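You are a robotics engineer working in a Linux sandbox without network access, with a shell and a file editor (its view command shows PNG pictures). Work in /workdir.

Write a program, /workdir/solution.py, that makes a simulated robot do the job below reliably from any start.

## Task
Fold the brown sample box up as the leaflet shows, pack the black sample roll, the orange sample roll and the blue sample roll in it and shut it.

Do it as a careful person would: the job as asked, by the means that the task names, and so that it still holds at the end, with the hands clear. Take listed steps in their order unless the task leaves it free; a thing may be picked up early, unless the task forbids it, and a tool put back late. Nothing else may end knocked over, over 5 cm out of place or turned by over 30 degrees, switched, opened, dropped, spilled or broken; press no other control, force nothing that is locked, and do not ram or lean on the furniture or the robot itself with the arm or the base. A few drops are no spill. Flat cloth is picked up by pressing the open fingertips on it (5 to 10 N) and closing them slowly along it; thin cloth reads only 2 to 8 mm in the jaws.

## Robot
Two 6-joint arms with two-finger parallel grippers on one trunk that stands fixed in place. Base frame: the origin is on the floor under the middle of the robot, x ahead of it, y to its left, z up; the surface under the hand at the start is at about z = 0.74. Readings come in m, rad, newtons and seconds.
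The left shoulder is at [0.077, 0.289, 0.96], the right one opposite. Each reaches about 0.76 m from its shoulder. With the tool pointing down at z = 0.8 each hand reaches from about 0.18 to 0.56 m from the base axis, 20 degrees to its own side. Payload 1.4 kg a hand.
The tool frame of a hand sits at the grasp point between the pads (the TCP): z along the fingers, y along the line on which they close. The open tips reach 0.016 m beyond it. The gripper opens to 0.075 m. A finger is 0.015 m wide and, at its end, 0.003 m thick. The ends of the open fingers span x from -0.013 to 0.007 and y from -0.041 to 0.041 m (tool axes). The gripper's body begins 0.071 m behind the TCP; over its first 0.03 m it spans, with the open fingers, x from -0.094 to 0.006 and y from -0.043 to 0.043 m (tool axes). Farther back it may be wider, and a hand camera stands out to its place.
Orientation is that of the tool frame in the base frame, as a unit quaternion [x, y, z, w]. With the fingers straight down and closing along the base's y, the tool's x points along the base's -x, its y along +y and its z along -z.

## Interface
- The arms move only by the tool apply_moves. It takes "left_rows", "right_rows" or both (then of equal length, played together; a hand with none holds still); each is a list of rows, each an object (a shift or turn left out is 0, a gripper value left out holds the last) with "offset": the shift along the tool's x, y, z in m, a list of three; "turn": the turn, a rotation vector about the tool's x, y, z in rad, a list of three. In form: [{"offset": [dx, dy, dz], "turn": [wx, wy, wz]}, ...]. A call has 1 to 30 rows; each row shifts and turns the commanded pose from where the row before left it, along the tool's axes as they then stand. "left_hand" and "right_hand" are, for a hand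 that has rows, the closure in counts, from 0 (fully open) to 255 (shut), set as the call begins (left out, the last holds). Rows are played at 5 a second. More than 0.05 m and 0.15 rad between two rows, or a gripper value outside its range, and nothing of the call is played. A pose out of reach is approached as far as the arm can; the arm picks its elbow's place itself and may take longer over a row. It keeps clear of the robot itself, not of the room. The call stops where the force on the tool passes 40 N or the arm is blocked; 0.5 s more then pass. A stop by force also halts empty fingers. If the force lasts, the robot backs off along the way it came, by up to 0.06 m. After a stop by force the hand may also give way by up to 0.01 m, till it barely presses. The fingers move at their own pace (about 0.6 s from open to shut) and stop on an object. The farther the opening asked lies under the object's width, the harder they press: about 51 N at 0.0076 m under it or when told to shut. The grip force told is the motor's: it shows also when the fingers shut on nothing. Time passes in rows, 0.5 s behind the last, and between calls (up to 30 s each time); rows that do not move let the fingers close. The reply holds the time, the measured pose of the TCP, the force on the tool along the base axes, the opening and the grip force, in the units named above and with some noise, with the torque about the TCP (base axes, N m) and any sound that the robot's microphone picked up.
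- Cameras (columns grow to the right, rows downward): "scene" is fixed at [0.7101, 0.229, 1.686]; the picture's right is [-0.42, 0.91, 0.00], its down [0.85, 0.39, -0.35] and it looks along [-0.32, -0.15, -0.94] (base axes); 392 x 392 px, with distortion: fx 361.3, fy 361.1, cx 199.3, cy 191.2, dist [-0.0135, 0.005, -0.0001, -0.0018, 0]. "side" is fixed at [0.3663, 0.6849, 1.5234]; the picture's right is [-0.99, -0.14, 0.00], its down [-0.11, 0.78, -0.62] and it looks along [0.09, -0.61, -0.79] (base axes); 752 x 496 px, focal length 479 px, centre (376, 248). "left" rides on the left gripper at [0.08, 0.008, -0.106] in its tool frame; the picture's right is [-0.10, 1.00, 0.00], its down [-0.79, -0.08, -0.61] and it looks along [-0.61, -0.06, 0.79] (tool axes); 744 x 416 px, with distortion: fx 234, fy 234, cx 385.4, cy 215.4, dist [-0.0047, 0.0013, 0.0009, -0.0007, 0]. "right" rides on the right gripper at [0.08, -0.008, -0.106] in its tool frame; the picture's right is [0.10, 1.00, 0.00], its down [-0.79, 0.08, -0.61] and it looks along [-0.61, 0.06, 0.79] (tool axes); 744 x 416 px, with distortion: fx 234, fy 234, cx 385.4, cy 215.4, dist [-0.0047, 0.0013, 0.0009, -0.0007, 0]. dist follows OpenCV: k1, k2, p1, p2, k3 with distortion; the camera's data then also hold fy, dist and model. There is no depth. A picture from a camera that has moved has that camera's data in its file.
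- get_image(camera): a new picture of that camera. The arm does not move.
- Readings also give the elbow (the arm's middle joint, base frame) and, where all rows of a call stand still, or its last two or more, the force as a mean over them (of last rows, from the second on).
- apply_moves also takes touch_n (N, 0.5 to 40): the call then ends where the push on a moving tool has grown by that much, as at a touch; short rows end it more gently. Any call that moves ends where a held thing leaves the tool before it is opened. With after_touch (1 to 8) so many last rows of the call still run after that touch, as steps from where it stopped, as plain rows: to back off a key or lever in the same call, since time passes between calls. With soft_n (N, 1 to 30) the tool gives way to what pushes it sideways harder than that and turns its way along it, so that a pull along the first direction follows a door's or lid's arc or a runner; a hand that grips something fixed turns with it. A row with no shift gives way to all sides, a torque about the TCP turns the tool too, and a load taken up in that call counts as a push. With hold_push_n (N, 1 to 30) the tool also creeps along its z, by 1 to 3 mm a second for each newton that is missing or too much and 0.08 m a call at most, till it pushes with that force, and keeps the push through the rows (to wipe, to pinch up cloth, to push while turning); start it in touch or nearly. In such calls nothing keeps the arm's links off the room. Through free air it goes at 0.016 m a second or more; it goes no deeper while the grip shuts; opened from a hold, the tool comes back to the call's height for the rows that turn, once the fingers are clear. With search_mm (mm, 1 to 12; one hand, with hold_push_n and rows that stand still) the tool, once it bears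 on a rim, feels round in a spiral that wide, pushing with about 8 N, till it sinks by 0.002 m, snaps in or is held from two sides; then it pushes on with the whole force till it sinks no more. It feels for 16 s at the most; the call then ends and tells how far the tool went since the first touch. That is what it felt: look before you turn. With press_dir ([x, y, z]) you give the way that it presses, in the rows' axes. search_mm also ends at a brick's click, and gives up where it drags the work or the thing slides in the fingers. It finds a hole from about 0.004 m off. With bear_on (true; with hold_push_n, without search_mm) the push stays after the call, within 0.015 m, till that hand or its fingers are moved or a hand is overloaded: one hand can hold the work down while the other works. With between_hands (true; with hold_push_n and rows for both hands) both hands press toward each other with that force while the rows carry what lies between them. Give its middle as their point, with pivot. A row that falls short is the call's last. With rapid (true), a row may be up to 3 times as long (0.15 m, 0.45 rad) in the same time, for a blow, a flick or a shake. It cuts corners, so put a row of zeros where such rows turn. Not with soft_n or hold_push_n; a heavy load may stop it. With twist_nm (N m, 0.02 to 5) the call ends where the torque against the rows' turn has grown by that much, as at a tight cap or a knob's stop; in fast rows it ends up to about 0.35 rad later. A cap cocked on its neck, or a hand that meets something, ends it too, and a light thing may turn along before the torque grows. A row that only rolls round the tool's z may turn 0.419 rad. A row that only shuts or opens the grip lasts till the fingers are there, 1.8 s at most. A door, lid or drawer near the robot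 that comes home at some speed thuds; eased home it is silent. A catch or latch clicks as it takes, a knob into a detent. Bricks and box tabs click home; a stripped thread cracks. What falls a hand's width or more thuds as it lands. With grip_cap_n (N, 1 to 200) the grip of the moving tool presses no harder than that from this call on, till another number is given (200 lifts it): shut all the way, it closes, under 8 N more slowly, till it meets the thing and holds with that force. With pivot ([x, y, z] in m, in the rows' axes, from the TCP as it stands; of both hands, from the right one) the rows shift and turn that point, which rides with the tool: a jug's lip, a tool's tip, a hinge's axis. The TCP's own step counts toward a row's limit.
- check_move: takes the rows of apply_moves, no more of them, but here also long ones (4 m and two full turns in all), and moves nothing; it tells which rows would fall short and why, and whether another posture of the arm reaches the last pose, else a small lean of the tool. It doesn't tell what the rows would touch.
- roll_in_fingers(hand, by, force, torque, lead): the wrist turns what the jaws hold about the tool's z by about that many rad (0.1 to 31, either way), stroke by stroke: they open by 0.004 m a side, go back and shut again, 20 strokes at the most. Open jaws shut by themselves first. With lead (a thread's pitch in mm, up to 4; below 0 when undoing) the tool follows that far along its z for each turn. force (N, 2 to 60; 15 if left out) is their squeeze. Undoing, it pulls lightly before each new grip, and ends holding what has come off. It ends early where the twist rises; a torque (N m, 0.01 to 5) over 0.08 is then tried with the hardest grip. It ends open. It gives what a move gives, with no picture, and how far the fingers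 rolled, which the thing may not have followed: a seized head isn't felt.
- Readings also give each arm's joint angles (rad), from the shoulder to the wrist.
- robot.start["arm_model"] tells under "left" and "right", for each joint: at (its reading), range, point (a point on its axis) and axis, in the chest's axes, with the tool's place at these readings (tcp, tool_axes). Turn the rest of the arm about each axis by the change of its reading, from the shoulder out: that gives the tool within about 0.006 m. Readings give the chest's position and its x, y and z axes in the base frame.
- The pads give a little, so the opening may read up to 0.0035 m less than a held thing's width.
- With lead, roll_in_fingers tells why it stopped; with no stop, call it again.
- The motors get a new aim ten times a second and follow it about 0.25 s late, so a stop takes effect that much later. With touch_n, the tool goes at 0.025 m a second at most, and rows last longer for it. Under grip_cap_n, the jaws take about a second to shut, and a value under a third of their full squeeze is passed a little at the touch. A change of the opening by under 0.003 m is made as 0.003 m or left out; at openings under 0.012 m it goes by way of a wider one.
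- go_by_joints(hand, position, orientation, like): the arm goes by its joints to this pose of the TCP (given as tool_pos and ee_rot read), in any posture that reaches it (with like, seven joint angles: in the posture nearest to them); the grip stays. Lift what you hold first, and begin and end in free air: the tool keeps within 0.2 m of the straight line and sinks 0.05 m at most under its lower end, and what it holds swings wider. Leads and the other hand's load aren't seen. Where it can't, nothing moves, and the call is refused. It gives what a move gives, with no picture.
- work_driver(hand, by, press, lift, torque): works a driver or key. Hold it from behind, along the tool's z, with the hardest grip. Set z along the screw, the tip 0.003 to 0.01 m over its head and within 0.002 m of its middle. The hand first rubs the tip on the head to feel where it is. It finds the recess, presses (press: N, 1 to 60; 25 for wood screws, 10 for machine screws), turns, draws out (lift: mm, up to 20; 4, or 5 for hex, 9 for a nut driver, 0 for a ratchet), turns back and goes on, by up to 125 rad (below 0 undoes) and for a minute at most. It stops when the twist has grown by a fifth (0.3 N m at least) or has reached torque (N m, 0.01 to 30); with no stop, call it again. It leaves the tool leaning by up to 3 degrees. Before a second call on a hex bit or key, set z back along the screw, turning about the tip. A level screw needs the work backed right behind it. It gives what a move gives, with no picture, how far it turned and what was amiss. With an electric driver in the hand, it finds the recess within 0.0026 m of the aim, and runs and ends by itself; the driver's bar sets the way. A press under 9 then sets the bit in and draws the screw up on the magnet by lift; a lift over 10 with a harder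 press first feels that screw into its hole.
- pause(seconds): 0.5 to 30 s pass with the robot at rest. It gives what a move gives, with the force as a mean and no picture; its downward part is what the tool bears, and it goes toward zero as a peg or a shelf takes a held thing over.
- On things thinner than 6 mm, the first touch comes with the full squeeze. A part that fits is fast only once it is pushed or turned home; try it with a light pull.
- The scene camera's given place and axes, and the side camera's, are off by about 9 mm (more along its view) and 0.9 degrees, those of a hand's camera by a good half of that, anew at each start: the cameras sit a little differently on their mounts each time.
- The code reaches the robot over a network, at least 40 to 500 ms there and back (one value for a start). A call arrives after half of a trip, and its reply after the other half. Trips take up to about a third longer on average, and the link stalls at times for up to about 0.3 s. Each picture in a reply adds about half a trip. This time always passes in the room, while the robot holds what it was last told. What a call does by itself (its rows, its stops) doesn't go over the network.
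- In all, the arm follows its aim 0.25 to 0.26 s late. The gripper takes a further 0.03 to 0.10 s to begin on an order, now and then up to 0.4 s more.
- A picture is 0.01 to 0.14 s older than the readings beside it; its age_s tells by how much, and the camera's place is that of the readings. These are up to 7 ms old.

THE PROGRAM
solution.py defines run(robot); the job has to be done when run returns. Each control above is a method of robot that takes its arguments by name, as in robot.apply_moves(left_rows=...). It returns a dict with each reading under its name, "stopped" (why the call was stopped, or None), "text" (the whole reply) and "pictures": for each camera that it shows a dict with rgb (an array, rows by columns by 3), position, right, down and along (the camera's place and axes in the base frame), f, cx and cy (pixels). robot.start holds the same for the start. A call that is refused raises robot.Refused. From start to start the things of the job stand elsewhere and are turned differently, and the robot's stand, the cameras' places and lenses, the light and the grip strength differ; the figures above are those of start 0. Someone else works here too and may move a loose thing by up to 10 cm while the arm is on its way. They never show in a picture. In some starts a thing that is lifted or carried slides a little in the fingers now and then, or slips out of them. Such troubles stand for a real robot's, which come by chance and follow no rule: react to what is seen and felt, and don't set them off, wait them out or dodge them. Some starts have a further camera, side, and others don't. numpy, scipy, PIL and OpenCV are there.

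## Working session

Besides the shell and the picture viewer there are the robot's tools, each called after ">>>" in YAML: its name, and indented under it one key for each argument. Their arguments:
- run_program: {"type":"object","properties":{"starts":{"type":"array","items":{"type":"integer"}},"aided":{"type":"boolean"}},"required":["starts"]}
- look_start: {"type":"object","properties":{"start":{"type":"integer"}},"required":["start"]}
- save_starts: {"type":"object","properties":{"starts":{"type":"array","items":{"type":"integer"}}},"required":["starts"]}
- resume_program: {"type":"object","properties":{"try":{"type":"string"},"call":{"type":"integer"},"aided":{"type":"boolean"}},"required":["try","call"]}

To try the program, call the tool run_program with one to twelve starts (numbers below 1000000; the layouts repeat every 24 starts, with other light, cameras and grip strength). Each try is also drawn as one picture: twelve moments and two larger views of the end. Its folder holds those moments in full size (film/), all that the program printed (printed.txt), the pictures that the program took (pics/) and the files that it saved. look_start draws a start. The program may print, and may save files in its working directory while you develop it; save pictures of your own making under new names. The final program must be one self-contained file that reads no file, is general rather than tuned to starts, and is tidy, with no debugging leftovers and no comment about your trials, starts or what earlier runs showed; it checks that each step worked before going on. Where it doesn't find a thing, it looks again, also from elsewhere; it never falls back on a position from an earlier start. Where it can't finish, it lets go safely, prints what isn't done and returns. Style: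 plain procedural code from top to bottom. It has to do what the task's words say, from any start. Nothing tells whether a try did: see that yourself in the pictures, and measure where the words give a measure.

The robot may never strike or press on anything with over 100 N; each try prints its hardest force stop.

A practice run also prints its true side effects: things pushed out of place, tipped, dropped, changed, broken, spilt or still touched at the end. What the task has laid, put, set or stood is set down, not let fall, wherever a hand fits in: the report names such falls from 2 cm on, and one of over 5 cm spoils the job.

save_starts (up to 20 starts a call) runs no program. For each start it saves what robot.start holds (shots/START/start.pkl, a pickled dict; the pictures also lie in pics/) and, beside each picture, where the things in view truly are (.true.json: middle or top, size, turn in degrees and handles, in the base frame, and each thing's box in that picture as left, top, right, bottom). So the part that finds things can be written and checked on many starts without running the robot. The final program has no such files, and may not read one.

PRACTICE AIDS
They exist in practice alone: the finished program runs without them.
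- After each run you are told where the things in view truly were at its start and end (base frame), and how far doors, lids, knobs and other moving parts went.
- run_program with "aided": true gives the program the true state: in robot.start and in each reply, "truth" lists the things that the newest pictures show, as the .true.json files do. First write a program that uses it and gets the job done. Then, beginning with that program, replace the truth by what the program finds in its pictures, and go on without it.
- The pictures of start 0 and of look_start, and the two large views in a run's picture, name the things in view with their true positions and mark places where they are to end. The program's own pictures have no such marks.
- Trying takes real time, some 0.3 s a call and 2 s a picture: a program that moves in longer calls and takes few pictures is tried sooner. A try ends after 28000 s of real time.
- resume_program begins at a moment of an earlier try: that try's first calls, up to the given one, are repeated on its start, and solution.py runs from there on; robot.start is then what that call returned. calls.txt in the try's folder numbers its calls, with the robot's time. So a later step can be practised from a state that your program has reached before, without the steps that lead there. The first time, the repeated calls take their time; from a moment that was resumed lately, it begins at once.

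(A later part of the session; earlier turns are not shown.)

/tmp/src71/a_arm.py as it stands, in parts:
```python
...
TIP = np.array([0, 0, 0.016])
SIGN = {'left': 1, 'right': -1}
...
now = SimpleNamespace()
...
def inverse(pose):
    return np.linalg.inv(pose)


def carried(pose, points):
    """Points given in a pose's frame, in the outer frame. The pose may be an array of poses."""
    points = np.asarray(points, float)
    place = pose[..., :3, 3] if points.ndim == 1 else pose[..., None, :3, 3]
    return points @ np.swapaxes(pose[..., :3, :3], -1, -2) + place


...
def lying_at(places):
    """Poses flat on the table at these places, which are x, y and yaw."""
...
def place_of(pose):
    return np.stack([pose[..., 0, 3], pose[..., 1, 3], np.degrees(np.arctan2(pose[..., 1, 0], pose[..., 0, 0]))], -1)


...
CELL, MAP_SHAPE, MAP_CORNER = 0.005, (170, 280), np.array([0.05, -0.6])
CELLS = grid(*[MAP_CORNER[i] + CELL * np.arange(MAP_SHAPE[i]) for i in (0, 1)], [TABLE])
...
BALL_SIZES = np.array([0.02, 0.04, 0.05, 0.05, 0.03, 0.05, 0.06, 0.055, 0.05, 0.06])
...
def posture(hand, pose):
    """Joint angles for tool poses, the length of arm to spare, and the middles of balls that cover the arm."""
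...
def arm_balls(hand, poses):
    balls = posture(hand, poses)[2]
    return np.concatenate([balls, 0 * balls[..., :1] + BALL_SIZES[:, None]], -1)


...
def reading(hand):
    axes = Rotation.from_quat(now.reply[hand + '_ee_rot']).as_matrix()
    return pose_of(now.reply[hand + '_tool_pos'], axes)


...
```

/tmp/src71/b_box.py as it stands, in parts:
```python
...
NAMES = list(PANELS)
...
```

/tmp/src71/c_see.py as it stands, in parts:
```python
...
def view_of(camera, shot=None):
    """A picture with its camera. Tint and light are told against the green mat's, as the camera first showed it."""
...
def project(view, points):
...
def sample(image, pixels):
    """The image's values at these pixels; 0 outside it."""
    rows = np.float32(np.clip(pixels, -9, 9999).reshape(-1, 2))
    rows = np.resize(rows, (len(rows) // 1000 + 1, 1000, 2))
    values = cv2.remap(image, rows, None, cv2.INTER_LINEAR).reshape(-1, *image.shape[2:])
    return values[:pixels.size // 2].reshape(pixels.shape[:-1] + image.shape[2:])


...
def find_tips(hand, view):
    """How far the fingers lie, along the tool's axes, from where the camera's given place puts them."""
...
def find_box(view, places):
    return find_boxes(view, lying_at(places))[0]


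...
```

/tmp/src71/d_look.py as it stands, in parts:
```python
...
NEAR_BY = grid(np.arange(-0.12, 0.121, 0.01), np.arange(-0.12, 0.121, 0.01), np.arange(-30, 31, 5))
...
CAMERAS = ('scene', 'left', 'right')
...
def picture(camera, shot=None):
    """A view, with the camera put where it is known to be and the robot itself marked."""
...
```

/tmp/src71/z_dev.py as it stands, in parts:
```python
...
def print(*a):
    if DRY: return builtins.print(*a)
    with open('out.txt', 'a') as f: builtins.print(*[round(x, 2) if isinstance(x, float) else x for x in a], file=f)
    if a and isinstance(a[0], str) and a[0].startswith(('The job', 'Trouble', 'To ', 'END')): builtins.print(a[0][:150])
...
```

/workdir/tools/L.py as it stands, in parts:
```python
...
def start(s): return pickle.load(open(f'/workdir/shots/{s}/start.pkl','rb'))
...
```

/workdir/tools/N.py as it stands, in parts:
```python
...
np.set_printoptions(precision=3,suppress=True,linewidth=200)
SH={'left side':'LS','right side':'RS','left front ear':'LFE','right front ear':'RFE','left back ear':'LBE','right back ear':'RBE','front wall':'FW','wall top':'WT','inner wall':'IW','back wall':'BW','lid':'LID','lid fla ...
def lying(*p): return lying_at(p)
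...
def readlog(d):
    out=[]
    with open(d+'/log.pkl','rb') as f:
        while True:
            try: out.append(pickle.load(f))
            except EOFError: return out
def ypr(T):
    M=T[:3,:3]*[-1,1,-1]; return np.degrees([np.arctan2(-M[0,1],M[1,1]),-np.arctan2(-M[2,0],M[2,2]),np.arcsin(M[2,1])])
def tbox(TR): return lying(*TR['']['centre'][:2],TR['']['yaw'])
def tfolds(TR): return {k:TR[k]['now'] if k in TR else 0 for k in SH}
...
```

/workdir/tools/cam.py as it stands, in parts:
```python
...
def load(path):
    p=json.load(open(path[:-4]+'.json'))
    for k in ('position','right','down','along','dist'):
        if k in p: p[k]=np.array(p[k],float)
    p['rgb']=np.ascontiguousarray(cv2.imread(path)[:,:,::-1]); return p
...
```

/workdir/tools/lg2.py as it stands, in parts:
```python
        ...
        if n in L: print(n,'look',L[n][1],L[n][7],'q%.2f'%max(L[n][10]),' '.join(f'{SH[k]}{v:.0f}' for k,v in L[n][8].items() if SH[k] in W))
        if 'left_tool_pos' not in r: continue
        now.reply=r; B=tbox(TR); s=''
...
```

```bash
cd /workdir && ls runs/071_start62/pics | head -20; cat tools/dry.py; cat tools/mont.py
```

```text
000_left.json
000_left.png
000_right.json
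000_right.png
000_scene.json
000_scene.png
000_side.json
000_side.png
004_scene.json
004_scene.png
005_scene.json
005_scene.png
006_left.json
006_left.png
007_right.json
007_right.png
008_scene.json
008_scene.png
009_scene.json
009_scene.png
# dry.py START: run solution.py on a kinematic fake robot; the first look uses the saved start pictures
import sys,pickle,os,numpy as np,time,json
os.makedirs('/tmp/dry'+sys.argv[1],exist_ok=True); os.chdir('/tmp/dry'+sys.argv[1]); G={}; exec(open('/workdir/solution.py').read(),G); now=G['now']; R=G['Rotation']
st=pickle.load(open(f'/workdir/shots/{sys.argv[1]}/start.pkl','rb')); st.pop('truth',0)
T={t['name']:t for t in json.load(open(f'/workdir/shots/{sys.argv[1]}/pics/000_scene.true.json'))['things']}
class Fake:
    class Refused(Exception): pass
    def __init__(s):
        s.T={h:G['pose_of'](st[h+'_tool_pos'],R.from_quat(st[h+'_ee_rot']).as_matrix()) for h in G['SIGN']}; s.w={h:.075 for h in s.T}; s.t=0; s.cap=200; s.start=st; s.said={}
    def rep(s,text=''):
        r={'stopped':None,'text':text,'t':s.t}
        for h,T in s.T.items(): r.update({h+'_tool_pos':T[:3,3].copy(),h+'_ee_rot':R.from_matrix(T[:3,:3]).as_quat(),h+'_opening':s.w[h] or (.05 if s.cap==15 and h=='right' else .008),h+'_grasp_force':0 if s.w[h] else 20,h+'_contact_force':np.zeros(3)})
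        return r
    def say(s,what,h,g):
        f=sys._getframe(2); names=[]
        while f: names.append(f.f_code.co_name); f=f.f_back
        names=[n for n in names if n not in ('g','call','play','move','<lambda>')]
        if s.said.get(what,-9)<s.t-3: print('   !!!',what,h,round(g,3),names[:3]); s.said[what]=s.t
    def apply_moves(s,**k):
        s.cap=k.get('grip_cap_n',s.cap); free='travel' in [sys._getframe(i).f_code.co_name for i in range(1,5)]
        for h in s.T:
            if h+'_hand' in k: s.w[h]=.075*(1-k[h+'_hand']/255)
            for row in k.get(h+'_rows',[]):
                s.T[h]=s.T[h]@G['pose_of'](row['offset'],R.from_rotvec(row.get('turn',[0,0,0])).as_matrix()); s.t+=.2
                o=G['OTHER'][h]; g=G['gap_between'](G['posture'](h,s.T[h])[2],G['arm_balls'](o,s.T[o]))
                if g<0: s.say('arms',h,g)
                if free:
                    g=G['clearance'](s.T[h]@G['shift'](now.tips[h]),s.w[h],G['carried'](now.box,G['surface'](now.folds)))
                    if g<.006: s.say('card',h,g)
        s.t+=.8; return s.rep('click' if 'press_wall_top' in [sys._getframe(i).f_code.co_name for i in range(1,6)] else '')
    def pause(s,seconds): s.t+=seconds; return s.rep()
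def look(h,afresh=False): now.seen[h]=now.box; now.view=None; return True
G['look']=look; G['survey']=lambda:None; al=G['align']; G['align']=lambda v:al(v[:3]); G['best_match']=lambda v,b,*c:(now.folds.update(c[-1] if len(c)==2 else c[0]),int(len(c)==2))[1]; pic=G['picture']; G['picture']=lambda c,s=None:pic(c,s) if s else None; G['see_lift']=lambda a:(G['travel']('left',G['command_for']('left',a),.8),2)[1]
G['locate_roll']=lambda r:now.rolls.setdefault(r,np.array([*T[r+' sample roll']['centre'][:2],.74])); G['see_roll']=lambda r,s:G['shift'](s); G['find_roll']=lambda v,r,s:(now.rolls.get(r),1)
tb=G['tip_in_box']; G['tip_in_box']=lambda h:tb(h)*[1,1,.3 if sys._getframe(1).f_code.co_name in('',) else 1]
tell=G['tell']; G['tell']=lambda tag='',h=None,every=False: tell(tag,None,False) if tag.split()[0] in ('==','carry_for','push_blank') or '-v' in sys.argv else None
mv=G['move']
def move(h,*p,**k):
    mv(h,*p,**k)
    if now.command[h] is not p[-1]: print('   !!! short',h,sys._getframe(1).f_code.co_name,sys._getframe(2).f_code.co_name,G['posture'](h,p[-1])[0].round(2),'%.3f'%G['posture'](h,p[-1])[1])
G['move']=move; G['DRY']=True; G['print']=lambda *a:None if 'click' in str(a) else print(*a); G['run'](Fake())
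import cv2,glob,numpy as np,sys
# mont.py run [idx...] : montage of the program's pictures
d=sorted(glob.glob(f'/workdir/runs/{int(sys.argv[1]):03d}_*'))[0]
f=[x for x in sorted(glob.glob(d+'/pics/*.png')) if '/000_' not in x]
sc=1.0;cols=2;idx=[]
for a in sys.argv[2:]:
    if a.startswith('s'): sc=float(a[1:])
    elif a.startswith('c'): cols=int(a[1:])
    elif ':' in a: idx+=list(range(len(f)))[slice(*[int(t) if t else None for t in a.split(':')])]
    else: idx.append(int(a))
if idx: f=[f[i] for i in idx]
I=[]
for x in f:
    im=cv2.imread(x)
    if 'left' in x[-9:] or 'right' in x[-10:]: im=im[::-1,::-1]
    o=np.zeros((416,744,3),np.uint8); h,w=min(416,im.shape[0]),min(744,im.shape[1]); o[:h,:w]=im[-h:,:w]
    o=cv2.resize(o,None,fx=sc,fy=sc,interpolation=cv2.INTER_AREA if sc<1 else cv2.INTER_CUBIC)
    cv2.putText(o,x.split('/')[-1][:-4],(3,14),0,0.5,(0,0,255),2); I.append(o)
while len(I)%cols: I.append(0*I[0])
cv2.imwrite('/workdir/v/a.png',np.vstack([np.hstack(I[i:i+cols]) for i in range(0,len(I),cols)]))
print(len(f))
```

```bash
cd /workdir && cat > /tmp/edge.py <<'EOF'
exec(open('/workdir/tools/N.py').read())
def setup(n):
    st=pickle.load(open(f'/workdir/shots/{n}/start.pkl','rb'))
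    T={t['name']:t for t in json.load(open(f'/workdir/shots/{n}/pics/000_scene.true.json'))['things']}
    now.reply=st; now.command={h:reading(h) for h in SIGN}; now.cast={}; now.rolls={}
    now.folds, now.doubts = dict.fromkeys(NAMES[1:], 0), dict.fromkeys(NAMES[1:], 0.3)
    now.scene_fix=np.eye(4); now.slant={h:np.zeros(3) for h in SIGN}; shots=st['pictures']
    now.tips={h:find_tips(h,view_of(h,shots[h])) for h in SIGN}
    views=[picture(c,shots[c]) for c in CAMERAS]
    b=T['brown sample box']; now.box=lying_at([*b['centre'][:2],b['yaw']])
    return views,b
if __name__=='__main__':
  for n in map(int,sys.argv[1:]):
    views,b=setup(n); out=[]
    for v in views:
        s=find_box(v,place_of(now.box)+NEAR_BY/3)
        v.pose=now.box@inverse(s[0])@v.pose
        bare=sample(v.mat*v.clear,project(v,CELLS)).reshape(MAP_SHAPE)>0.5
        bare=ndimage.binary_opening(bare,iterations=2)
        xs=[0.05+CELL*np.nonzero(bare[:,j])[0].min() for j in range(60,190) if bare[:,j].any()]
        out.append('%.2f q%.3f m%.3f'%(s[-1],np.percentile(xs,10) if xs else 0,np.median(xs) if xs else 0))
    print(n,np.round(place_of(now.box),2),out,flush=True)
EOF
nproc; for k in 0 1 2 3; do python3 /tmp/edge.py $(seq $k 4 23) > /tmp/edge$k.txt & done; wait; cat /tmp/edge?.txt | sort -n
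python3 -c "
import cv2,numpy as np
a=cv2.imread('/workdir/runs/071_start62/pics/000_left.png');b=cv2.imread('/workdir/runs/071_start62/pics/004_scene.png');c=cv2.imread('/workdir/runs/071_start62/pics/006_left.png');d=cv2.imread('/workdir/runs/071_start62/pics/000_side.png')
o=np.zeros((416+496,1496,3),np.uint8);o[:416,:744]=a;o[:416,744:1488]=c;o[416:808,:392]=b;o[416:,744:]=d;cv2.imwrite('/workdir/v/a.png',o)"
```

```text
2
0 [  0.4    0.15 -11.  ] ['0.85 q0.215 m0.265', '0.92 q0.210 m0.210', '0.88 q0.210 m0.210']
1 [ 0.5   0.09 -5.  ] ['0.83 q0.210 m0.345', '0.88 q0.210 m0.210', '0.89 q0.210 m0.215']
2 [0.51 0.04 7.  ] ['0.84 q0.315 m0.320', '0.89 q0.310 m0.310', '0.89 q0.305 m0.310']
3 [0.46 0.2  0.  ] ['0.86 q0.260 m0.335', '0.92 q0.260 m0.265', '0.90 q0.260 m0.260']
4 [0.4  0.13 8.  ] ['0.84 q0.210 m0.258', '0.91 q0.210 m0.210', '0.92 q0.235 m0.260']
5 [ 0.4   0.09 35.  ] ['0.79 q0.210 m0.210', '0.90 q0.210 m0.210', '0.89 q0.210 m0.215']
6 [ 0.48  0.02 -7.  ] ['0.86 q0.310 m0.315', '0.90 q0.300 m0.305', '0.91 q0.305 m0.310']
7 [  0.41  -0.03 -30.  ] ['0.87 q0.265 m0.270', '0.90 q0.260 m0.260', '0.88 q0.260 m0.265']
8 [ 0.44  0.07 10.  ] ['0.85 q0.265 m0.275', '0.91 q0.260 m0.265', '0.92 q0.265 m0.265']
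9 [  0.46   0.13 -16.  ] ['0.87 q0.215 m0.275', '0.92 q0.240 m0.245', '0.89 q0.215 m0.235']
10 [ 0.5   0.02 19.  ] ['0.86 q0.310 m0.315', '0.87 q0.305 m0.305', '0.89 q0.310 m0.310']
11 [  0.46   0.13 -26.  ] ['0.86 q0.205 m0.275', '0.90 q0.210 m0.210', '0.85 q0.210 m0.210']
12 [0.5  0.22 8.  ] ['0.88 q0.265 m0.265', '0.89 q0.265 m0.265', '0.90 q0.255 m0.260']
13 [ 0.52  0.2  61.  ] ['0.85 q0.360 m0.427', '0.90 q0.310 m0.310', '0.92 q0.310 m0.310']
14 [0.5  0.07 6.  ] ['0.86 q0.365 m0.585', '0.88 q0.350 m0.350', '0.89 q0.355 m0.355']
15 [  0.4    0.12 -34.  ] ['0.87 q0.215 m0.315', '0.86 q0.215 m0.215', '0.89 q0.215 m0.215']
16 [0.4  0.11 2.  ] ['0.87 q0.215 m0.215', '0.90 q0.210 m0.210', '0.90 q0.210 m0.215']
17 [  0.45   0.23 -16.  ] ['0.84 q0.210 m0.385', '0.90 q0.215 m0.215', '0.89 q0.215 m0.220']
18 [ 0.45  0.08 36.  ] ['0.79 q0.310 m0.590', '0.89 q0.310 m0.310', '0.91 q0.305 m0.310']
19 [ 0.42  0.22 -8.  ] ['0.87 q0.215 m0.278', '0.91 q0.215 m0.215', '0.89 q0.210 m0.215']
20 [ 0.49  0.13 18.  ] ['0.87 q0.260 m0.295', '0.90 q0.260 m0.260', '0.92 q0.260 m0.260']
21 [ 0.47  0.06 -4.  ] ['0.87 q0.215 m0.223', '0.89 q0.210 m0.210', '0.91 q0.215 m0.215']
22 [  0.45   0.25 -10.  ] ['0.87 q0.260 m0.417', '0.92 q0.265 m0.265', '0.88 q0.260 m0.260']
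23 [ 0.42  0.09 11.  ] ['0.87 q0.260 m0.275', '0.90 q0.260 m0.260', '0.88 q0.255 m0.260']
```

View /workdir/v/a.png

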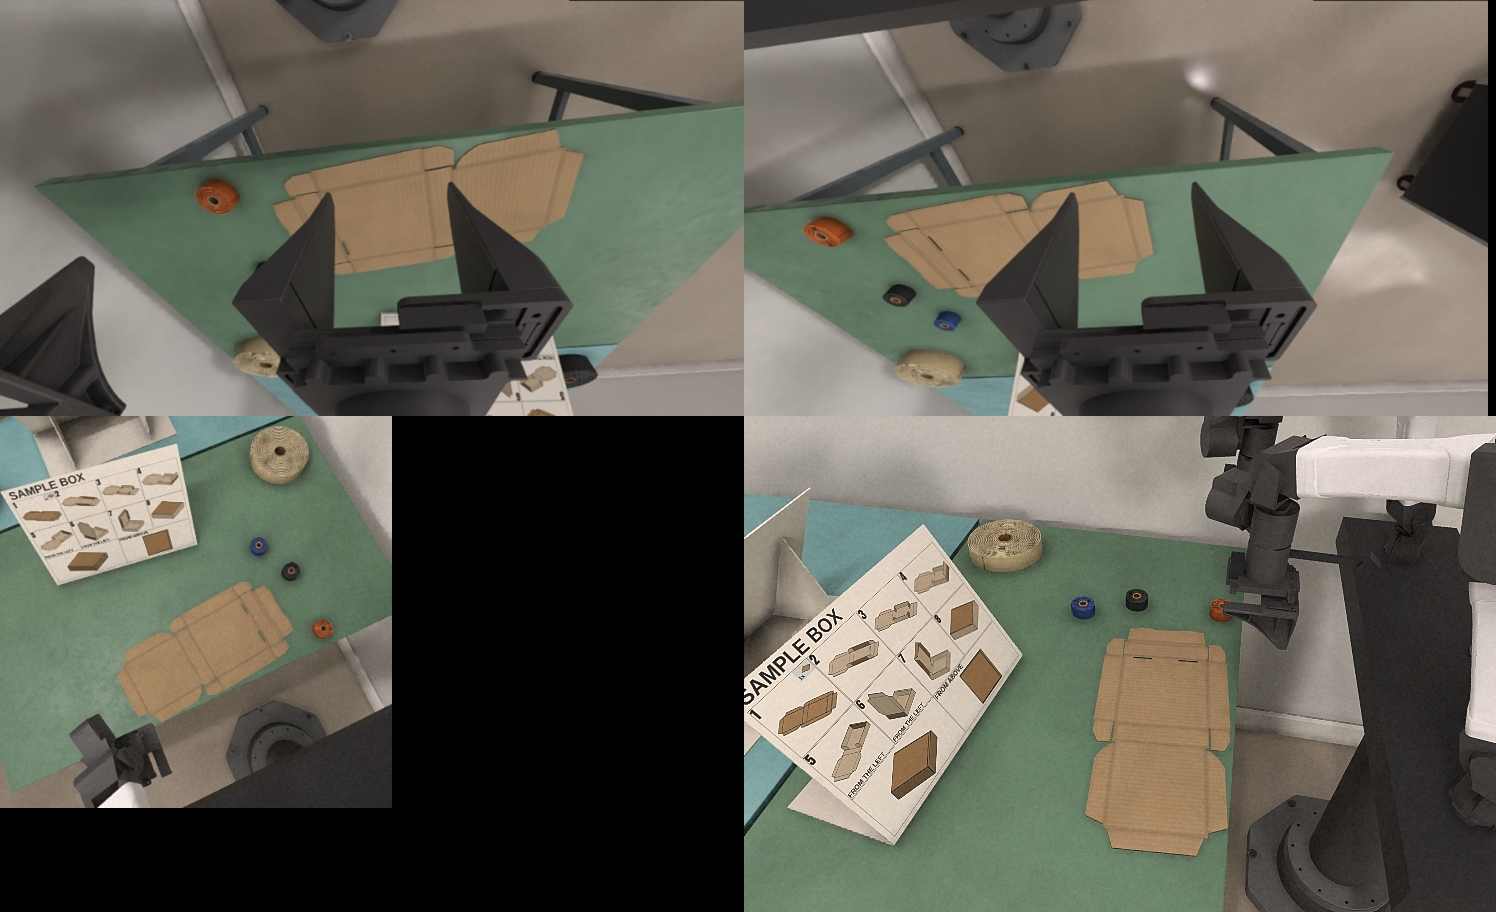

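```bash
cd /workdir && head -40 runs/071_start68/out.txt; grep -h -A1 "see_roll" runs/071_*/out.txt | grep see_roll | awk '{print $3,$4,$6}' | paste - - | awk '{print}' | head -90
```

```text
3 t8  survey  box[494,133,18] e[-8,8,-2]
6 t8 ready  box[494,133,18] e[-4,0,-2]
  locate black [450,-125,740] e [-1,13,0]
  locate orange [665,-95,740] e [-6,6,0]
  locate blue [530,-125,740] e [-4,7,0]
9 t8 == 1 find the rolls a0 cpu7:  box[494,133,18] e[-4,0,-2]
  see_roll 12 black [457,-138,727] e [6,0,-12]
Trouble when trying to move the rolls out of the way: the black roll is not where it should be
20 t26  let_all_go  box[494,133,18] e[-4,0,-2]
23 t30  survey  box[494,133,18] e[-4,1,-2]
  locate black [500,-185,740] e [-4,13,0]
  locate orange [665,-95,740] e [-6,6,0]
  locate blue [530,-125,740] e [-4,7,0]
  see_roll 29 black [508,-196,731] e [4,2,-9]
  see_roll 33 black [508,-195,734] e [4,3,-6]
36 t44  pick_roll black  box[494,133,18] e[-4,1,-2]
47 t56  set_roll_down  box[494,133,18] e[-4,1,-2]
  see_roll 50 blue [546,-130,731] e [12,2,-8]
  see_roll 54 blue [546,-131,733] e [12,1,-7]
57 t68  pick_roll blue  box[494,133,18] e[-4,1,-2]
68 t80  set_roll_down  box[494,133,18] e[-4,1,-2]
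  see_roll 71 orange [683,-90,732] e [12,11,-8]
  see_roll 74 orange [671,-100,738] e [0,1,-1]
Trouble when trying to move the rolls out of the way: the orange roll has moved
78 t92  let_all_go  box[494,133,18] e[-4,1,-2]
81 t98  survey  box[494,133,18] e[-4,1,-2]
  locate black [485,-305,740] e [-8,16,0]
  locate orange [665,-95,740] e [-6,6,0]
  locate blue [375,-305,740] e [-5,13,0]
  see_roll 87 orange [685,-98,732] e [14,3,-7]
  see_roll 91 orange [666,-100,741] e [-5,1,2]
Trouble when trying to move the rolls out of the way: the orange roll has moved
95 t113  let_all_go  box[494,133,18] e[-4,1,-2]
98 t119  survey  box[494,133,18] e[-4,1,-1]
  locate black [485,-305,740] e [-8,16,0]
  locate orange [665,-95,740] e [-6,6,0]
  locate blue [375,-305,740] e [-5,13,0]
  see_roll 104 orange [684,-94,732] e [12,7,-7]
  see_roll 108 orange [664,-103,741] e [-7,-2,2]
Trouble when trying to move the rolls out of the way: the orange roll has moved
orange [405,-211,725] [9,-3,-14]	orange [360,-279,737] [4,-4,-3]
orange [363,-282,724] [7,-7,-15]	orange [360,-278,728] [4,-3,-12]
black [598,-193,731] [14,-2,-9]	black [596,-190,732] [13,1,-8]
black [553,-320,726] [11,-2,-14]	black [550,-319,731] [8,-1,-9]
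orange [364,-363,724] [9,-6,-15]	orange [363,-359,729] [8,-2,-11]
blue [454,-344,726] [4,-2,-14]	blue [453,-344,729] [3,-2,-10]
black [403,-216,728] [7,-1,-11]	black [402,-123,730] [5,10,-9]
black [401,-125,734] [4,8,-6]	orange [491,-197,728] [6,7,-12]
orange [488,-196,728] [3,8,-11]	blue [652,-137,735] [14,5,-5]
blue [650,-138,737] [12,4,-3]	black [403,-326,730] [8,-5,-10]
black [404,-324,730] [9,-3,-9]	orange [507,-327,729] [10,-4,-10]
orange [506,-326,731] [9,-3,-8]	orange [498,-327,728] [9,-6,-11]
orange [497,-327,733] [8,-6,-7]	blue [565,-336,728] [5,5,-11]
blue [564,-337,734] [4,4,-6]	blue [446,-129,725] [7,9,-15]
blue [443,-131,732] [4,7,-8]	orange [649,-165,737] [13,12,-2]
orange [632,-168,744] [-4,9,5]	orange [651,-169,741] [15,8,1]
orange [640,-174,744] [4,3,5]	black [364,-300,726] [13,2,-14]
black [363,-302,729] [12,0,-10]	orange [564,-317,729] [12,2,-11]
orange [561,-317,732] [9,2,-7]	blue [466,-322,723] [12,-2,-16]
blue [459,-320,730] [5,0,-9]	orange [549,-258,725] [12,10,-14]
orange [546,-257,730] [9,11,-10]	blue [635,-194,739] [17,5,-1]
blue [631,-194,740] [13,5,0]	black [370,-283,732] [9,-4,-8]
black [368,-281,736] [7,-2,-4]	orange [522,-335,730] [12,-5,-10]
orange [520,-332,734] [10,-2,-6]	blue [429,-362,725] [8,-7,-15]
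blue [475,-316,725] [8,-5,-15]	blue [474,-317,731] [7,-6,-9]
blue [358,-14,735] [10,15,-8]	blue [355,-14,741] [7,15,-2]
black [443,-226,723] [12,0,-16]	black [436,-226,728] [5,0,-12]
blue [542,-192,725] [3,13,-15]	blue [540,-192,730] [1,13,-10]
orange [645,-60,737] [14,17,-2]	orange [640,-64,743] [9,13,3]
black [424,-322,727] [14,-4,-13]	black [423,-322,731] [12,-4,-8]
orange [336,-361,728] [10,-1,-12]	orange [333,-358,731] [7,2,-8]
blue [542,-324,725] [8,5,-15]	blue [543,-323,729] [9,6,-11]
orange [422,-237,723] [9,5,-16]	orange [419,-240,728] [6,2,-11]
blue [586,-183,730] [12,11,-9]	blue [583,-186,735] [9,8,-4]
black [647,-349,735] [16,-4,-5]	black [642,-349,740] [11,-4,0]
black [330,-356,734] [7,-1,-6]	black [331,-353,733] [8,2,-7]
orange [421,-321,722] [10,-2,-17]	orange [419,-321,727] [8,-2,-13]
blue [531,-319,725] [8,2,-14]	blue [529,-318,729] [6,3,-11]
blue [348,-121,726] [11,9,-14]	blue [345,-122,727] [8,8,-13]
orange [459,-154,725] [11,4,-15]	orange [455,-154,730] [7,4,-10]
black [398,-304,731] [10,-5,-8]	black [399,-302,733] [11,-3,-7]
orange [483,-324,731] [10,-5,-9]	orange [483,-320,733] [10,-1,-6]
blue [311,-361,725] [3,-5,-14]	blue [313,-355,730] [5,1,-10]
orange [413,-167,723] [8,4,-16]	orange [411,-170,730] [6,1,-9]
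black [602,-168,730] [12,1,-9]	black [600,-171,734] [10,-2,-5]
blue [711,-116,736] [14,3,-3]	blue [708,-116,740] [11,3,0]
black [262,-191,728] [3,14,-12]	black [349,-230,725] [10,0,-14]
black [346,-231,729] [7,-1,-11]	blue [507,-196,726] [11,1,-14]
blue [502,-196,732] [6,1,-8]	orange [561,-107,737] [16,7,-2]
orange [556,-108,740] [11,6,0]	black [342,-313,727] [9,2,-13]
black [341,-308,730] [8,7,-9]	orange [556,-360,728] [13,-2,-12]
orange [554,-358,732] [11,0,-7]	blue [480,-318,727] [6,-1,-12]
blue [480,-315,730] [6,2,-10]	black [457,-138,727] [6,0,-12]
black [508,-196,731] [4,2,-9]	black [508,-195,734] [4,3,-6]
blue [546,-130,731] [12,2,-8]	blue [546,-131,733] [12,1,-7]
orange [683,-90,732] [12,11,-8]	orange [671,-100,738] [0,1,-1]
orange [685,-98,732] [14,3,-7]	orange [666,-100,741] [-5,1,2]
orange [684,-94,732] [12,7,-7]	orange [664,-103,741] [-7,-2,2]
black [346,-245,726] [1,-3,-14]	black [351,-245,727] [6,-3,-13]
blue [449,-187,725] [-1,2,-15]	blue [451,-185,728] [1,4,-11]
black [339,-316,727] [4,2,-13]	black [340,-319,730] [5,-1,-9]
orange [478,-333,724] [7,3,-15]	orange [477,-336,730] [6,0,-10]
blue [583,-340,724] [7,3,-15]	blue [583,-340,729] [7,3,-10]
orange [320,-99,721] [8,3,-19]	orange [318,-99,728] [6,3,-12]
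blue [415,-190,723] [4,2,-16]	blue [417,-189,728] [6,3,-12]
black [587,-218,727] [11,2,-13]	black [589,-220,730] [13,0,-10]
black [643,-325,728] [15,6,-11]	black [639,-330,734] [11,1,-5]
black [539,-310,724] [-2,9,-15]	black [540,-315,730] [-1,4,-9]
orange [322,-324,719] [10,-4,-21]	orange [320,-320,726] [8,0,-13]
blue [422,-321,722] [8,-1,-17]	blue [420,-318,727] [6,2,-13]
blue [373,-114,722] [12,3,-21]	blue [373,-117,724] [10,2,-19]
```

```bash
cd /workdir && grep -n "== 6" -A28 runs/071_start71/out.txt | cut -c1-190; grep -h "press_wall_top\|click" runs/071_*/out.txt | cut -c1-170
```

```text
66:290 t551 == 6 raise the front wall a0 cpu33: LS83 RS89 LFE86 RFE85 LBE90 RBE89 FW29/33 box[387,26,12] e[0,4,-1]
67-300 t567  take LS LS93/84 box[390,27,13] e[-8,-10,3] tip[-78,30,17] w2.5 F[-1,1,4]
68-305 t586  let_go  box[392,26,13] e[-4,-7,4] tip[-81,31,60] w30.1 F[1,-3,-2]
69-305 t586  square_sides  box[392,26,13] e[-4,-7,4]
70-314 t597  take RS  box[393,26,12] e[1,-17,4] tip[82,31,20] w2.2 F[-2,1,1]
71-315 t600  carry_for  box[397,113,6] e[6,-8,4] tip[79,28,20] w2.2 F[1,-4,3]
72-318 t602  let_go  box[397,113,6] e[3,-12,4] tip[85,30,58] w30.1 F[3,-2,-1]
73-324 t613  hold_down  box[397,113,6] e[4,-6,5] tip[-8,34,-1] w0.0 F[1,0,24]
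74-342 t636  push_inner_wall_down LFE90/86 RFE90/84 FW90/30 WT98/-1 IW56/-0 box[397,113,6] e[4,5,0] tip[-38,-90,13] w44.3 F[-3,-1,5]
75-   | 347 ap  left hand out of reach, approached as far as the arm can: row 4 (row 4: the arm would meet the other arm; short by 0.008 m and 0.07 rad)
76-   | 350 ap  left hand out of reach, approached as far as the arm can: row 1 (row 1: the arm would meet the other arm; short by 0.014 m and 0.122 rad)
77-Trouble when trying to roll the inner wall over: the left hand did not get where it was sent
78-357 t656  let_all_go WT70/73 IW108 box[397,113,7] e[4,5,-1]
79-360 t663  survey WT70/82 box[397,113,7] e[4,0,-1]
80-363 t672  overlook WT70/77 box[397,113,7] e[-3,-14,4] tip[6,-37,126] w74.4 F[-2,3,0]
81-363 t672 == 7 roll the inner wall over a1 cpu41: LS90 RS90 LFE90 RFE90 LBE90 RBE89 FW90 WT70/79 IW108/100 box[397,113,7] e[-3,-14,4]
82-374 t690  take floor WT69/79 IW111/100 box[398,113,7] e[0,4,-1] tip[1,-83,18] w8.4 F[-1,-1,0]
83-377 t694  carry_for WT69/79 IW111/100 box[410,103,2] e[5,2,-2] tip[-1,-82,19] w8.4 F[0,1,0]
84-389 t710  take FL WT69/79 IW111/100 FL15/-0 box[411,90,1] tilt24 e[4,7,-1] tip[0,299,-2] w1.9 F[1,1,-1]
85-397 t751  overbend WT68/79 IW112/100 BW59/1 LID4/-4 FL2/-0 box[416,108,0] e[-1,-3,0] tip[8,193,208] w1.9 F[3,3,5]
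86-400 t753   LOOK False q[0.44] WT69/79 IW111/100 BW57/36 LID3/10 box[416,108,0] e[-1,-3,0] tip[-22,205,224] w25.1 F[1,-1,-2]
87-400 t753  let_go WT69/79 IW111/100 BW57/36 LID3/10 box[416,108,0] e[-1,-3,0] tip[-22,205,224] w25.1 F[1,-1,-2]
88-403 t758  overlook WT69/79 IW112/100 BW39 box[416,108,0] e[10,-5,5] tip[-51,89,193] w75.0 F[-1,1,-1]
89-403 t758 == 8 raise the back wall a0 cpu46: LS90 RS90 LFE90 RFE90 LBE90 RBE89 FW90 WT69/79 IW112/100 BW39 FL4? box[416,108,0] e[10,-5,5]
90-406 t766  carry_for WT68/79 IW112/100 BW35/40 box[413,51,32] e[2,4,-2] tip[-1,-83,20] w8.4 F[-1,0,0]
91-416 t780  take RW WT69/79 IW111/100 BW40 RW10/1 box[412,51,32] e[6,-1,1] tip[92,217,110] w1.9 F[-1,1,1]
92-421 t820  overbend WT68/79 IW112/100 BW52/41 FL-2/3 RW90/1 box[414,53,29] e[4,-3,4] tip[86,162,158] w1.9 F[3,-1,1]
93-424 t822  let_go WT68/79 IW112/100 BW39/45 LID-0/-7 RW86/88 box[414,53,29] e[13,0,4] tip[65,187,172] w25.1 F[1,-1,-2]
94-427 t829  overlook WT68/79 IW112/100 BW40/45 LID-0/-6 LW1/-7 box[414,53,29] e[9,-5,4] tip[1,93,185] w75.0 F[-1,2,-1]
   | 358 ap  heard: click, click
360 t650  press_wall_top WT81/73 IW100/107 box[392,48,7] e[-1,-6,2] tip[-34,-82,16] w9.0 F[-1,0,1]
   | 372 ap  heard: click, click
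374 t760  press_wall_top WT80/73 IW100/107 box[390,25,9] e[-1,-1,-1] tip[-39,-79,16] w9.1 F[1,-1,3]
   | 319 ap  heard: click, click
321 t585  press_wall_top WT80/73 IW101/107 box[416,114,18] e[-14,3,3] tip[-39,-82,14] w9.1 F[0,0,1]
   | 344 ap  heard: click, click
346 t653  press_wall_top WT80/73 IW100/107 box[393,23,10] e[0,-1,-2] tip[-36,-77,18] w9.1 F[-1,0,2]
   | 338 ap  heard: click, click
340 t599  press_wall_top WT81/73 IW100/107 box[399,37,8] e[1,4,-1] tip[-38,-81,16] w9.0 F[1,-1,1]
   | 352 ap  heard: click, click
354 t715  press_wall_top WT80/73 IW101/107 box[403,43,12] e[-1,3,-3] tip[-41,-82,11] w9.1 F[1,1,-1]
   | 378 ap  heard: click, click
380 t736  press_wall_top WT80/73 IW101/107 box[379,14,12] e[0,-1,-3] tip[-36,-77,17] w9.2 F[-1,0,2]
   | 339 ap  heard: click, click
341 t690  press_wall_top WT80/73 IW100/107 box[413,87,8] e[0,-6,1] tip[-35,-80,16] w9.0 F[-1,-1,2]
   | 319 ap  heard: click, click
321 t609  press_wall_top WT80/72 IW100/107 box[389,60,9] e[1,-8,3] tip[-36,-87,12] w9.0 F[1,0,-1]
```

```bash
cd /workdir && cat > /tmp/g.py <<'EOF'
exec(open('/workdir/tools/N.py').read())
now.inside=now.apart=np.ones(MAP_SHAPE)
i=lambda v:str(np.round(v).astype(int).tolist()).replace(' ','')
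for d in sorted(glob.glob('/workdir/runs/071_*')):
    out=open(d+'/out.txt').read().split('\n')
    a=[int(l.split()[0]) for l in out if 'push_inner_wall_down' in l]
    if not a: continue
    print(d[-7:])
    for n,name,r,c,TR in readlog(d):
        if a[0]+2<=n<=a[0]+(9 if '71_start71' in d else 7) and 'left_tool_pos' in r:
            now.reply=r; B=tbox(TR); L=reading('left'); R=reading('right')
            bl=posture('left',L)[2]; br=arm_balls('right',R)
            G=np.linalg.norm(bl[:,None]-br[None,:,:3],axis=-1)-BALL_SIZES[:,None]-BALL_SIZES[None]
            k=np.unravel_index(G.argmin(),G.shape)
            print(' ',n,name[:2],'L',i(carried(inverse(B)@L,TIP)*1000),i(ypr(inverse(B)@L)),'cmd',i(carried(inverse(B)@c['left'],TIP)*1000),i(ypr(inverse(B)@c['left'])),'R',i(carried(inverse(B)@R,TIP)*1000),i(ypr(inverse(B)@R)),'gap %.3f'%G.min(),i(k),'meet' if 'meet' in r['text'] else '')
EOF
python3 /tmp/g.py
```

```text
start50
  347 ap L [-8,32,1] [2,-2,-19] cmd [-39,85,-58] [2,-4,-5] R [-34,-81,7] [1,25,-1] gap 0.049 [3,2] 
  348 ap L [-8,32,1] [2,-2,-19] cmd [-39,85,-58] [2,-4,-5] R [-33,-81,9] [1,38,-2] gap 0.056 [3,2] 
  349 ap L [-11,30,57] [2,-3,-19] cmd [-9,32,61] [2,-2,-19] R [-34,-81,9] [1,38,-2] gap 0.048 [1,2] 
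  350 ap L [88,-38,89] [66,-13,-1] cmd [88,-37,91] [66,-13,-1] R [-34,-81,9] [1,38,-2] gap 0.063 [4,2] 
  352 ap L [64,-85,54] [67,-12,0] cmd [65,-84,55] [67,-12,-1] R [-34,-81,9] [1,38,-2] gap 0.025 [3,2] 
start51
  361 ap L [-9,35,1] [-1,-1,-17] cmd [-38,90,-59] [-1,-4,-4] R [-38,-77,8] [0,26,-1] gap 0.047 [3,2] 
  362 ap L [-9,35,1] [-1,-1,-17] cmd [-38,90,-59] [-1,-4,-4] R [-38,-76,10] [1,39,-1] gap 0.055 [3,2] 
  363 ap L [-14,35,59] [-1,-1,-18] cmd [-9,35,61] [-1,-1,-17] R [-38,-76,11] [1,39,-1] gap 0.048 [1,2] 
  364 ap L [87,-38,94] [65,-20,-1] cmd [90,-37,91] [66,-21,0] R [-38,-76,11] [1,39,-1] gap 0.073 [0,2] 
  366 ap L [61,-84,62] [64,-21,-1] cmd [62,-83,56] [64,-21,-1] R [-38,-76,11] [1,39,-1] gap 0.037 [3,2] 
start53
  304 ap L [-2,37,-2] [4,-5,-15] cmd [-20,82,-58] [2,-5,-4] R [-33,-74,10] [-6,21,6] gap 0.061 [3,2] 
  305 ap L [-2,37,-2] [4,-5,-15] cmd [-20,82,-58] [2,-5,-4] R [-33,-73,13] [-6,33,5] gap 0.065 [3,2] 
  306 ap L [-6,33,55] [3,-5,-16] cmd [-5,35,58] [3,-5,-15] R [-34,-73,15] [-6,34,6] gap 0.057 [1,2] 
  307 ap L [101,-47,92] [59,-12,6] cmd [101,-49,91] [59,-12,5] R [-34,-74,15] [-6,34,6] gap 0.070 [4,2] 
  309 ap L [58,-72,42] [67,-10,7] cmd [58,-74,41] [67,-10,7] R [-34,-74,15] [-6,35,6] gap 0.024 [4,2] 
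start55
  334 ap L [-7,31,-1] [-2,-1,-16] cmd [-34,87,-63] [-2,-4,-3] R [-37,-73,13] [1,28,0] gap 0.042 [3,2] 
  335 ap L [-7,31,-2] [-2,-1,-16] cmd [-34,87,-63] [-2,-4,-3] R [-37,-72,17] [1,41,0] gap 0.053 [3,2] 
  336 ap L [-10,34,55] [-1,-1,-16] cmd [-8,32,58] [-2,-1,-16] R [-38,-72,17] [1,41,0] gap 0.048 [3,2] 
  337 ap L [87,-34,93] [66,-18,0] cmd [87,-34,91] [67,-18,0] R [-37,-72,17] [1,41,0] gap 0.074 [4,2] 
  339 ap L [63,-82,59] [64,-19,-1] cmd [63,-83,53] [64,-19,0] R [-37,-72,17] [1,41,0] gap 0.040 [3,2] 
start56
  327 ap L [-6,37,0] [-1,-3,-17] cmd [-29,85,-63] [-1,-5,-5] R [-44,-74,9] [2,27,-1] gap 0.049 [3,2] 
  328 ap L [-5,38,0] [-1,-3,-17] cmd [-29,86,-63] [-1,-5,-5] R [-43,-74,13] [2,40,-1] gap 0.061 [3,2] 
  329 ap L [-7,35,58] [0,-4,-17] cmd [-6,37,60] [-1,-3,-17] R [-42,-74,13] [2,40,-1] gap 0.054 [1,2] 
  330 ap L [84,-30,92] [67,-12,2] cmd [83,-30,91] [68,-12,2] R [-42,-74,13] [2,40,-1] gap 0.073 [4,2] 
  332 ap L [65,-76,56] [65,-12,1] cmd [65,-77,54] [65,-12,2] R [-42,-74,13] [2,40,-1] gap 0.043 [3,2] 
start58
  337 ap L [-5,34,-3] [-3,0,-16] cmd [-34,91,-63] [-4,-3,-3] R [-39,-75,10] [-1,26,3] gap 0.052 [3,2] 
  338 ap L [-5,34,-3] [-3,0,-16] cmd [-34,91,-63] [-4,-3,-3] R [-39,-73,13] [0,38,3] gap 0.059 [3,2] 
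  339 ap L [-8,34,55] [-3,0,-16] cmd [-5,34,57] [-3,0,-16] R [-39,-73,13] [0,38,3] gap 0.053 [1,2] 
  340 ap L [90,-36,94] [64,-10,-1] cmd [90,-34,91] [64,-10,-1] R [-40,-73,13] [0,38,3] gap 0.063 [4,2] 
  342 ap L [59,-80,55] [62,-10,-1] cmd [59,-81,53] [62,-10,-1] R [-40,-73,13] [0,38,3] gap 0.027 [4,2] 
start59
  367 ap L [-13,36,1] [-3,1,-18] cmd [-43,98,-56] [-3,-3,-4] R [-31,-72,12] [-1,27,1] gap 0.047 [3,2] 
  368 ap L [-13,36,1] [-3,1,-18] cmd [-43,98,-56] [-3,-3,-4] R [-30,-72,16] [-1,39,1] gap 0.054 [3,2] 
  369 ap L [-16,36,60] [-3,0,-19] cmd [-13,36,61] [-3,1,-18] R [-30,-72,16] [-1,39,1] gap 0.046 [1,2] 
  370 ap L [95,-39,94] [63,-21,-3] cmd [97,-40,91] [64,-21,-3] R [-30,-72,17] [-1,39,1] gap 0.070 [4,2] 
  372 ap L [60,-85,64] [63,-22,-3] cmd [61,-84,60] [63,-21,-3] R [-30,-72,17] [-1,39,1] gap 0.028 [3,2] 
start64
  329 ap L [-7,29,1] [0,0,-20] cmd [-39,77,-57] [0,-4,-7] R [-35,-74,14] [1,28,1] gap 0.047 [3,2] 
  330 ap L [-7,29,1] [0,0,-20] cmd [-39,77,-57] [0,-4,-7] R [-34,-73,17] [1,41,1] gap 0.056 [3,2] 
  331 ap L [-9,29,58] [0,-1,-20] cmd [-7,29,61] [0,0,-20] R [-34,-74,17] [1,41,1] gap 0.049 [1,2] 
  332 ap L [90,-31,92] [66,-14,-2] cmd [89,-32,91] [66,-14,-2] R [-34,-74,17] [1,41,1] gap 0.064 [4,2] 
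  334 ap L [65,-85,60] [66,-14,-3] cmd [64,-86,57] [66,-14,-2] R [-34,-74,17] [1,41,1] gap 0.031 [3,2] 
start69
  308 ap L [-12,33,1] [3,0,-18] cmd [-43,84,-52] [2,-3,-6] R [-34,-88,1] [0,22,-1] gap 0.053 [3,2] 
  309 ap L [-13,33,1] [3,0,-18] cmd [-43,84,-52] [2,-3,-6] R [-32,-87,2] [0,35,-1] gap 0.057 [3,2] 
  310 ap L [-16,31,60] [3,-1,-18] cmd [-14,33,61] [3,0,-18] R [-33,-87,1] [0,35,-1] gap 0.050 [1,2] 
  311 ap L [91,-45,94] [65,-14,-2] cmd [93,-42,91] [65,-14,-1] R [-32,-88,1] [0,35,-1] gap 0.063 [0,2] 
  313 ap L [67,-87,62] [67,-13,-2] cmd [68,-86,57] [68,-13,-2] R [-32,-88,1] [0,35,-1] gap 0.024 [3,2] 
start71
  344 ap L [-7,28,-2] [3,1,-17] cmd [-40,71,-50] [3,-2,-6] R [-34,-79,14] [-2,25,1] gap 0.047 [3,2] 
  345 ap L [-8,28,-2] [3,1,-17] cmd [-40,71,-50] [3,-2,-6] R [-32,-78,15] [-2,37,1] gap 0.052 [3,2] 
  346 ap L [-9,25,55] [3,1,-18] cmd [-8,28,58] [3,1,-17] R [-32,-78,15] [-2,37,1] gap 0.044 [3,2] 
  347 ap L [21,4,82] [20,-5,-15] cmd [93,-39,91] [64,-11,-2] R [-32,-78,15] [-2,37,1] gap 0.015 [4,6] meet
  348 go L [22,4,83] [20,-4,-15] cmd [21,4,82] [20,-5,-15] R [-32,-78,15] [-2,37,1] gap 0.015 [4,6] 
  349 go L [22,4,83] [20,-4,-15] cmd [22,4,83] [20,-4,-15] R [-32,-78,15] [-2,37,1] gap 0.015 [4,6] 
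  350 ap L [22,4,83] [20,-4,-15] cmd [93,-39,91] [64,-11,-2] R [-32,-78,15] [-2,37,1] gap 0.015 [4,6] meet
  351 go L [22,4,83] [20,-4,-15] cmd [22,4,83] [20,-4,-15] R [-32,-78,15] [-2,37,1] gap 0.015 [4,6] 
```

```bash
cd /workdir && cat > /tmp/w.py <<'EOF'
exec(open('/workdir/tools/N.py').read())
i=lambda v:str(np.round(v).astype(int).tolist()).replace(' ','')
import re
for d in sorted(glob.glob('/workdir/runs/071_*')):
    out=open(d+'/out.txt').read().split('\n')
    a=[int(l.split()[0]) for l in out if '== 8' in l]; b=[int(l.split()[0]) for l in out if '== 9' in l]; c14=[l for l in out if '== 14' in l]
    if not b: continue
    s=''; prev=None
    for n,name,r,c,TR in readlog(d):
        if a[0]<=n<=b[0] and name=='pause':
            F=tfolds(TR); w='right lid wing' if F['right lid wing']>100 else 'left lid wing'
            s+=f" {n}:{SH[w]}{F[w]:.0f}(B{F['back wall']:.0f},L{F['lid']:.0f})"
    print(d[-7:],s,'|',re.findall(r'[LR]W[-\d/?]+',[l for l in out if '== 9' in l][0]),re.findall(r'(?:[LR][WS])[-\d/?]+',c14[0]) if c14 else '')
EOF
python3 /tmp/w.py; grep -n "== 14" -A45 runs/071_start58/out.txt | cut -c1-170
```

```text
start50  419:RW146(B49,L8) 443:LW100(B55,L6) 467:LW146(B56,L7) | ['LW88', 'RW87?/89'] ['LS90', 'RS90?/91', 'LW88', 'RW87/89']
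start51  434:RW145(B51,L0) 458:LW100(B55,L1) 482:LW143(B57,L2) | ['LW85', 'RW87?'] ['LS90', 'RS90?/92', 'LW85', 'RW87']
start53  439:RW147(B63,L-6) 464:LW102(B63,L-9) 489:LW146(B44,L14) | ['LW87', 'RW88/90'] ['LS90', 'RS90?/91', 'LW87', 'RW88/90']
start55  408:RW145(B52,L-1) 431:LW101(B56,L2) 456:LW146(B56,L2) | ['LW88', 'RW87?/89'] ['LS90', 'RS90?/93', 'LW88/86', 'RW87/89']
start56  400:RW146(B56,L-0) 424:LW100(B58,L-1) 449:LW149(B50,L7) | ['LW89', 'RW87?/86'] ['LS90', 'RS89?', 'LW89', 'RW87']
start58  412:RW140(B49,L-0) 437:LW100(B52,L7) 462:LW146(B55,L4) | ['LW87/85', 'RW84?/87'] ['LS88', 'RS90?/92', 'LW87', 'RW84/86']
start59  441:RW145(B49,L2) 464:LW99(B54,L4) 488:LW146(B62,L-0) | ['LW87', 'RW87?'] ['LS90', 'RS90?', 'LW87', 'RW87']
start64  401:RW146(B40,L13) 426:LW99(B51,L10) 449:LW144(B51,L8) | ['LW86', 'RW88?/89'] ['LS90', 'RS90?', 'LW86', 'RW88/90']
start69  379:RW146(B41,L17) 403:LW100(B52,L8) 427:LW132(B40,L16) 451:LW145(B38,L2) | ['LW87', 'RW87?/90'] ['LS90', 'RS90?', 'LW87', 'RW87']
start71  420:RW143(B59,L8) 444:LW101(B54,L-1) 468:LW139(B50,L-0) 493:LW144(B41,L-8) | ['LW86', 'RW86/88'] ['LS90/88', 'RS90?/95', 'LW86/81', 'RW86/91']
131:602 t1267 == 14 pack the blue roll a0 cpu70: LS88 RS90?/92 LFE90 RFE90? LBE89 RBE89? FW89 WT79 IW100 BW45 LID13 FL82 LW87 RW84/86 box[400,-7,5] e[-2,5,-1]
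132-621 t1294  push_lid BW90/48 LID46/12 RW77/85 box[402,-16,5] e[-18,12,-4] tip[3,-7,122] w0.0 F[-2,8,16]
133-622 t1300  leave_lid BW49 LID23/12 RW77/85 box[402,-16,5] e[-18,12,-4]
134-629 t1313  overlook RW77/85 box[402,-16,5] e[1,2,-3] tip[-69,83,234] w74.9 F[0,1,1]
135-To shut the lid did not work at once.
136-633 t1324  overlook RW77/85 box[402,-16,5] e[-3,10,-1] tip[-53,-40,230] w74.9 F[0,-1,-1]
137-633 t1324  clear_walls RW77/85 box[402,-16,5] e[-3,10,-1]
138-651 t1351  push_lid BW92/51 LID47/22 RW76/83 box[415,-29,1] e[-23,22,2] tip[12,-16,123] w0.0 F[-4,9,17]
139-652 t1356  leave_lid BW49/51 LID24/22 RW76/83 box[412,-28,3] e[-20,21,0]
140-659 t1370  overlook RW76/83 box[412,-28,3] e[2,0,-3] tip[-78,89,234] w74.9 F[1,0,1]
141-To shut the lid did not work at once.
142-663 t1379  overlook  box[412,-28,3] e[-2,7,0] tip[-117,-71,230] w74.9 F[1,1,0]
143-663 t1379  clear_walls  box[412,-28,3] e[-2,7,0]
144-682 t1406  push_lid BW91/50 LID47/24 RW75/81 box[414,-34,3] e[-16,9,-3] tip[3,-8,122] w0.0 F[-2,8,15]
145-683 t1411  leave_lid BW49 LID24 RW76/81 box[413,-34,3] e[-15,9,-3]
146-690 t1425  overlook RW76/81 box[413,-34,3] e[5,-4,-2] tip[-130,87,231] w74.4 F[0,-1,2]
147-To shut the lid did not work at once.
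148-694 t1436  overlook RW76/81 box[413,-34,3] e[-1,9,-1] tip[-51,-45,232] w74.9 F[-2,-1,0]
149-694 t1436  clear_walls RW76/81 box[413,-34,3] e[-1,9,-1]
150-712 t1462  push_lid BW91/50 LID47/24 box[415,-40,3] e[-16,9,-3] tip[3,-9,122] w0.0 F[-2,8,14]
151-713 t1466  leave_lid BW49 LID25 box[414,-40,3] e[-15,9,-3]
152-720 t1480  overlook  box[414,-40,3] e[2,-1,-3] tip[-111,140,233] w74.9 F[2,0,0]
153-To shut the lid did not work at once.
154-The job is not done: I could not shut the lid, nor any step after that.
155-END step 15 t1485 LS88 RS88?/91 LFE90 RFE90 LBE89 RBE89? FW89 WT79 IW100 BW49 LID25 FL81 LW87 RW75/79
```

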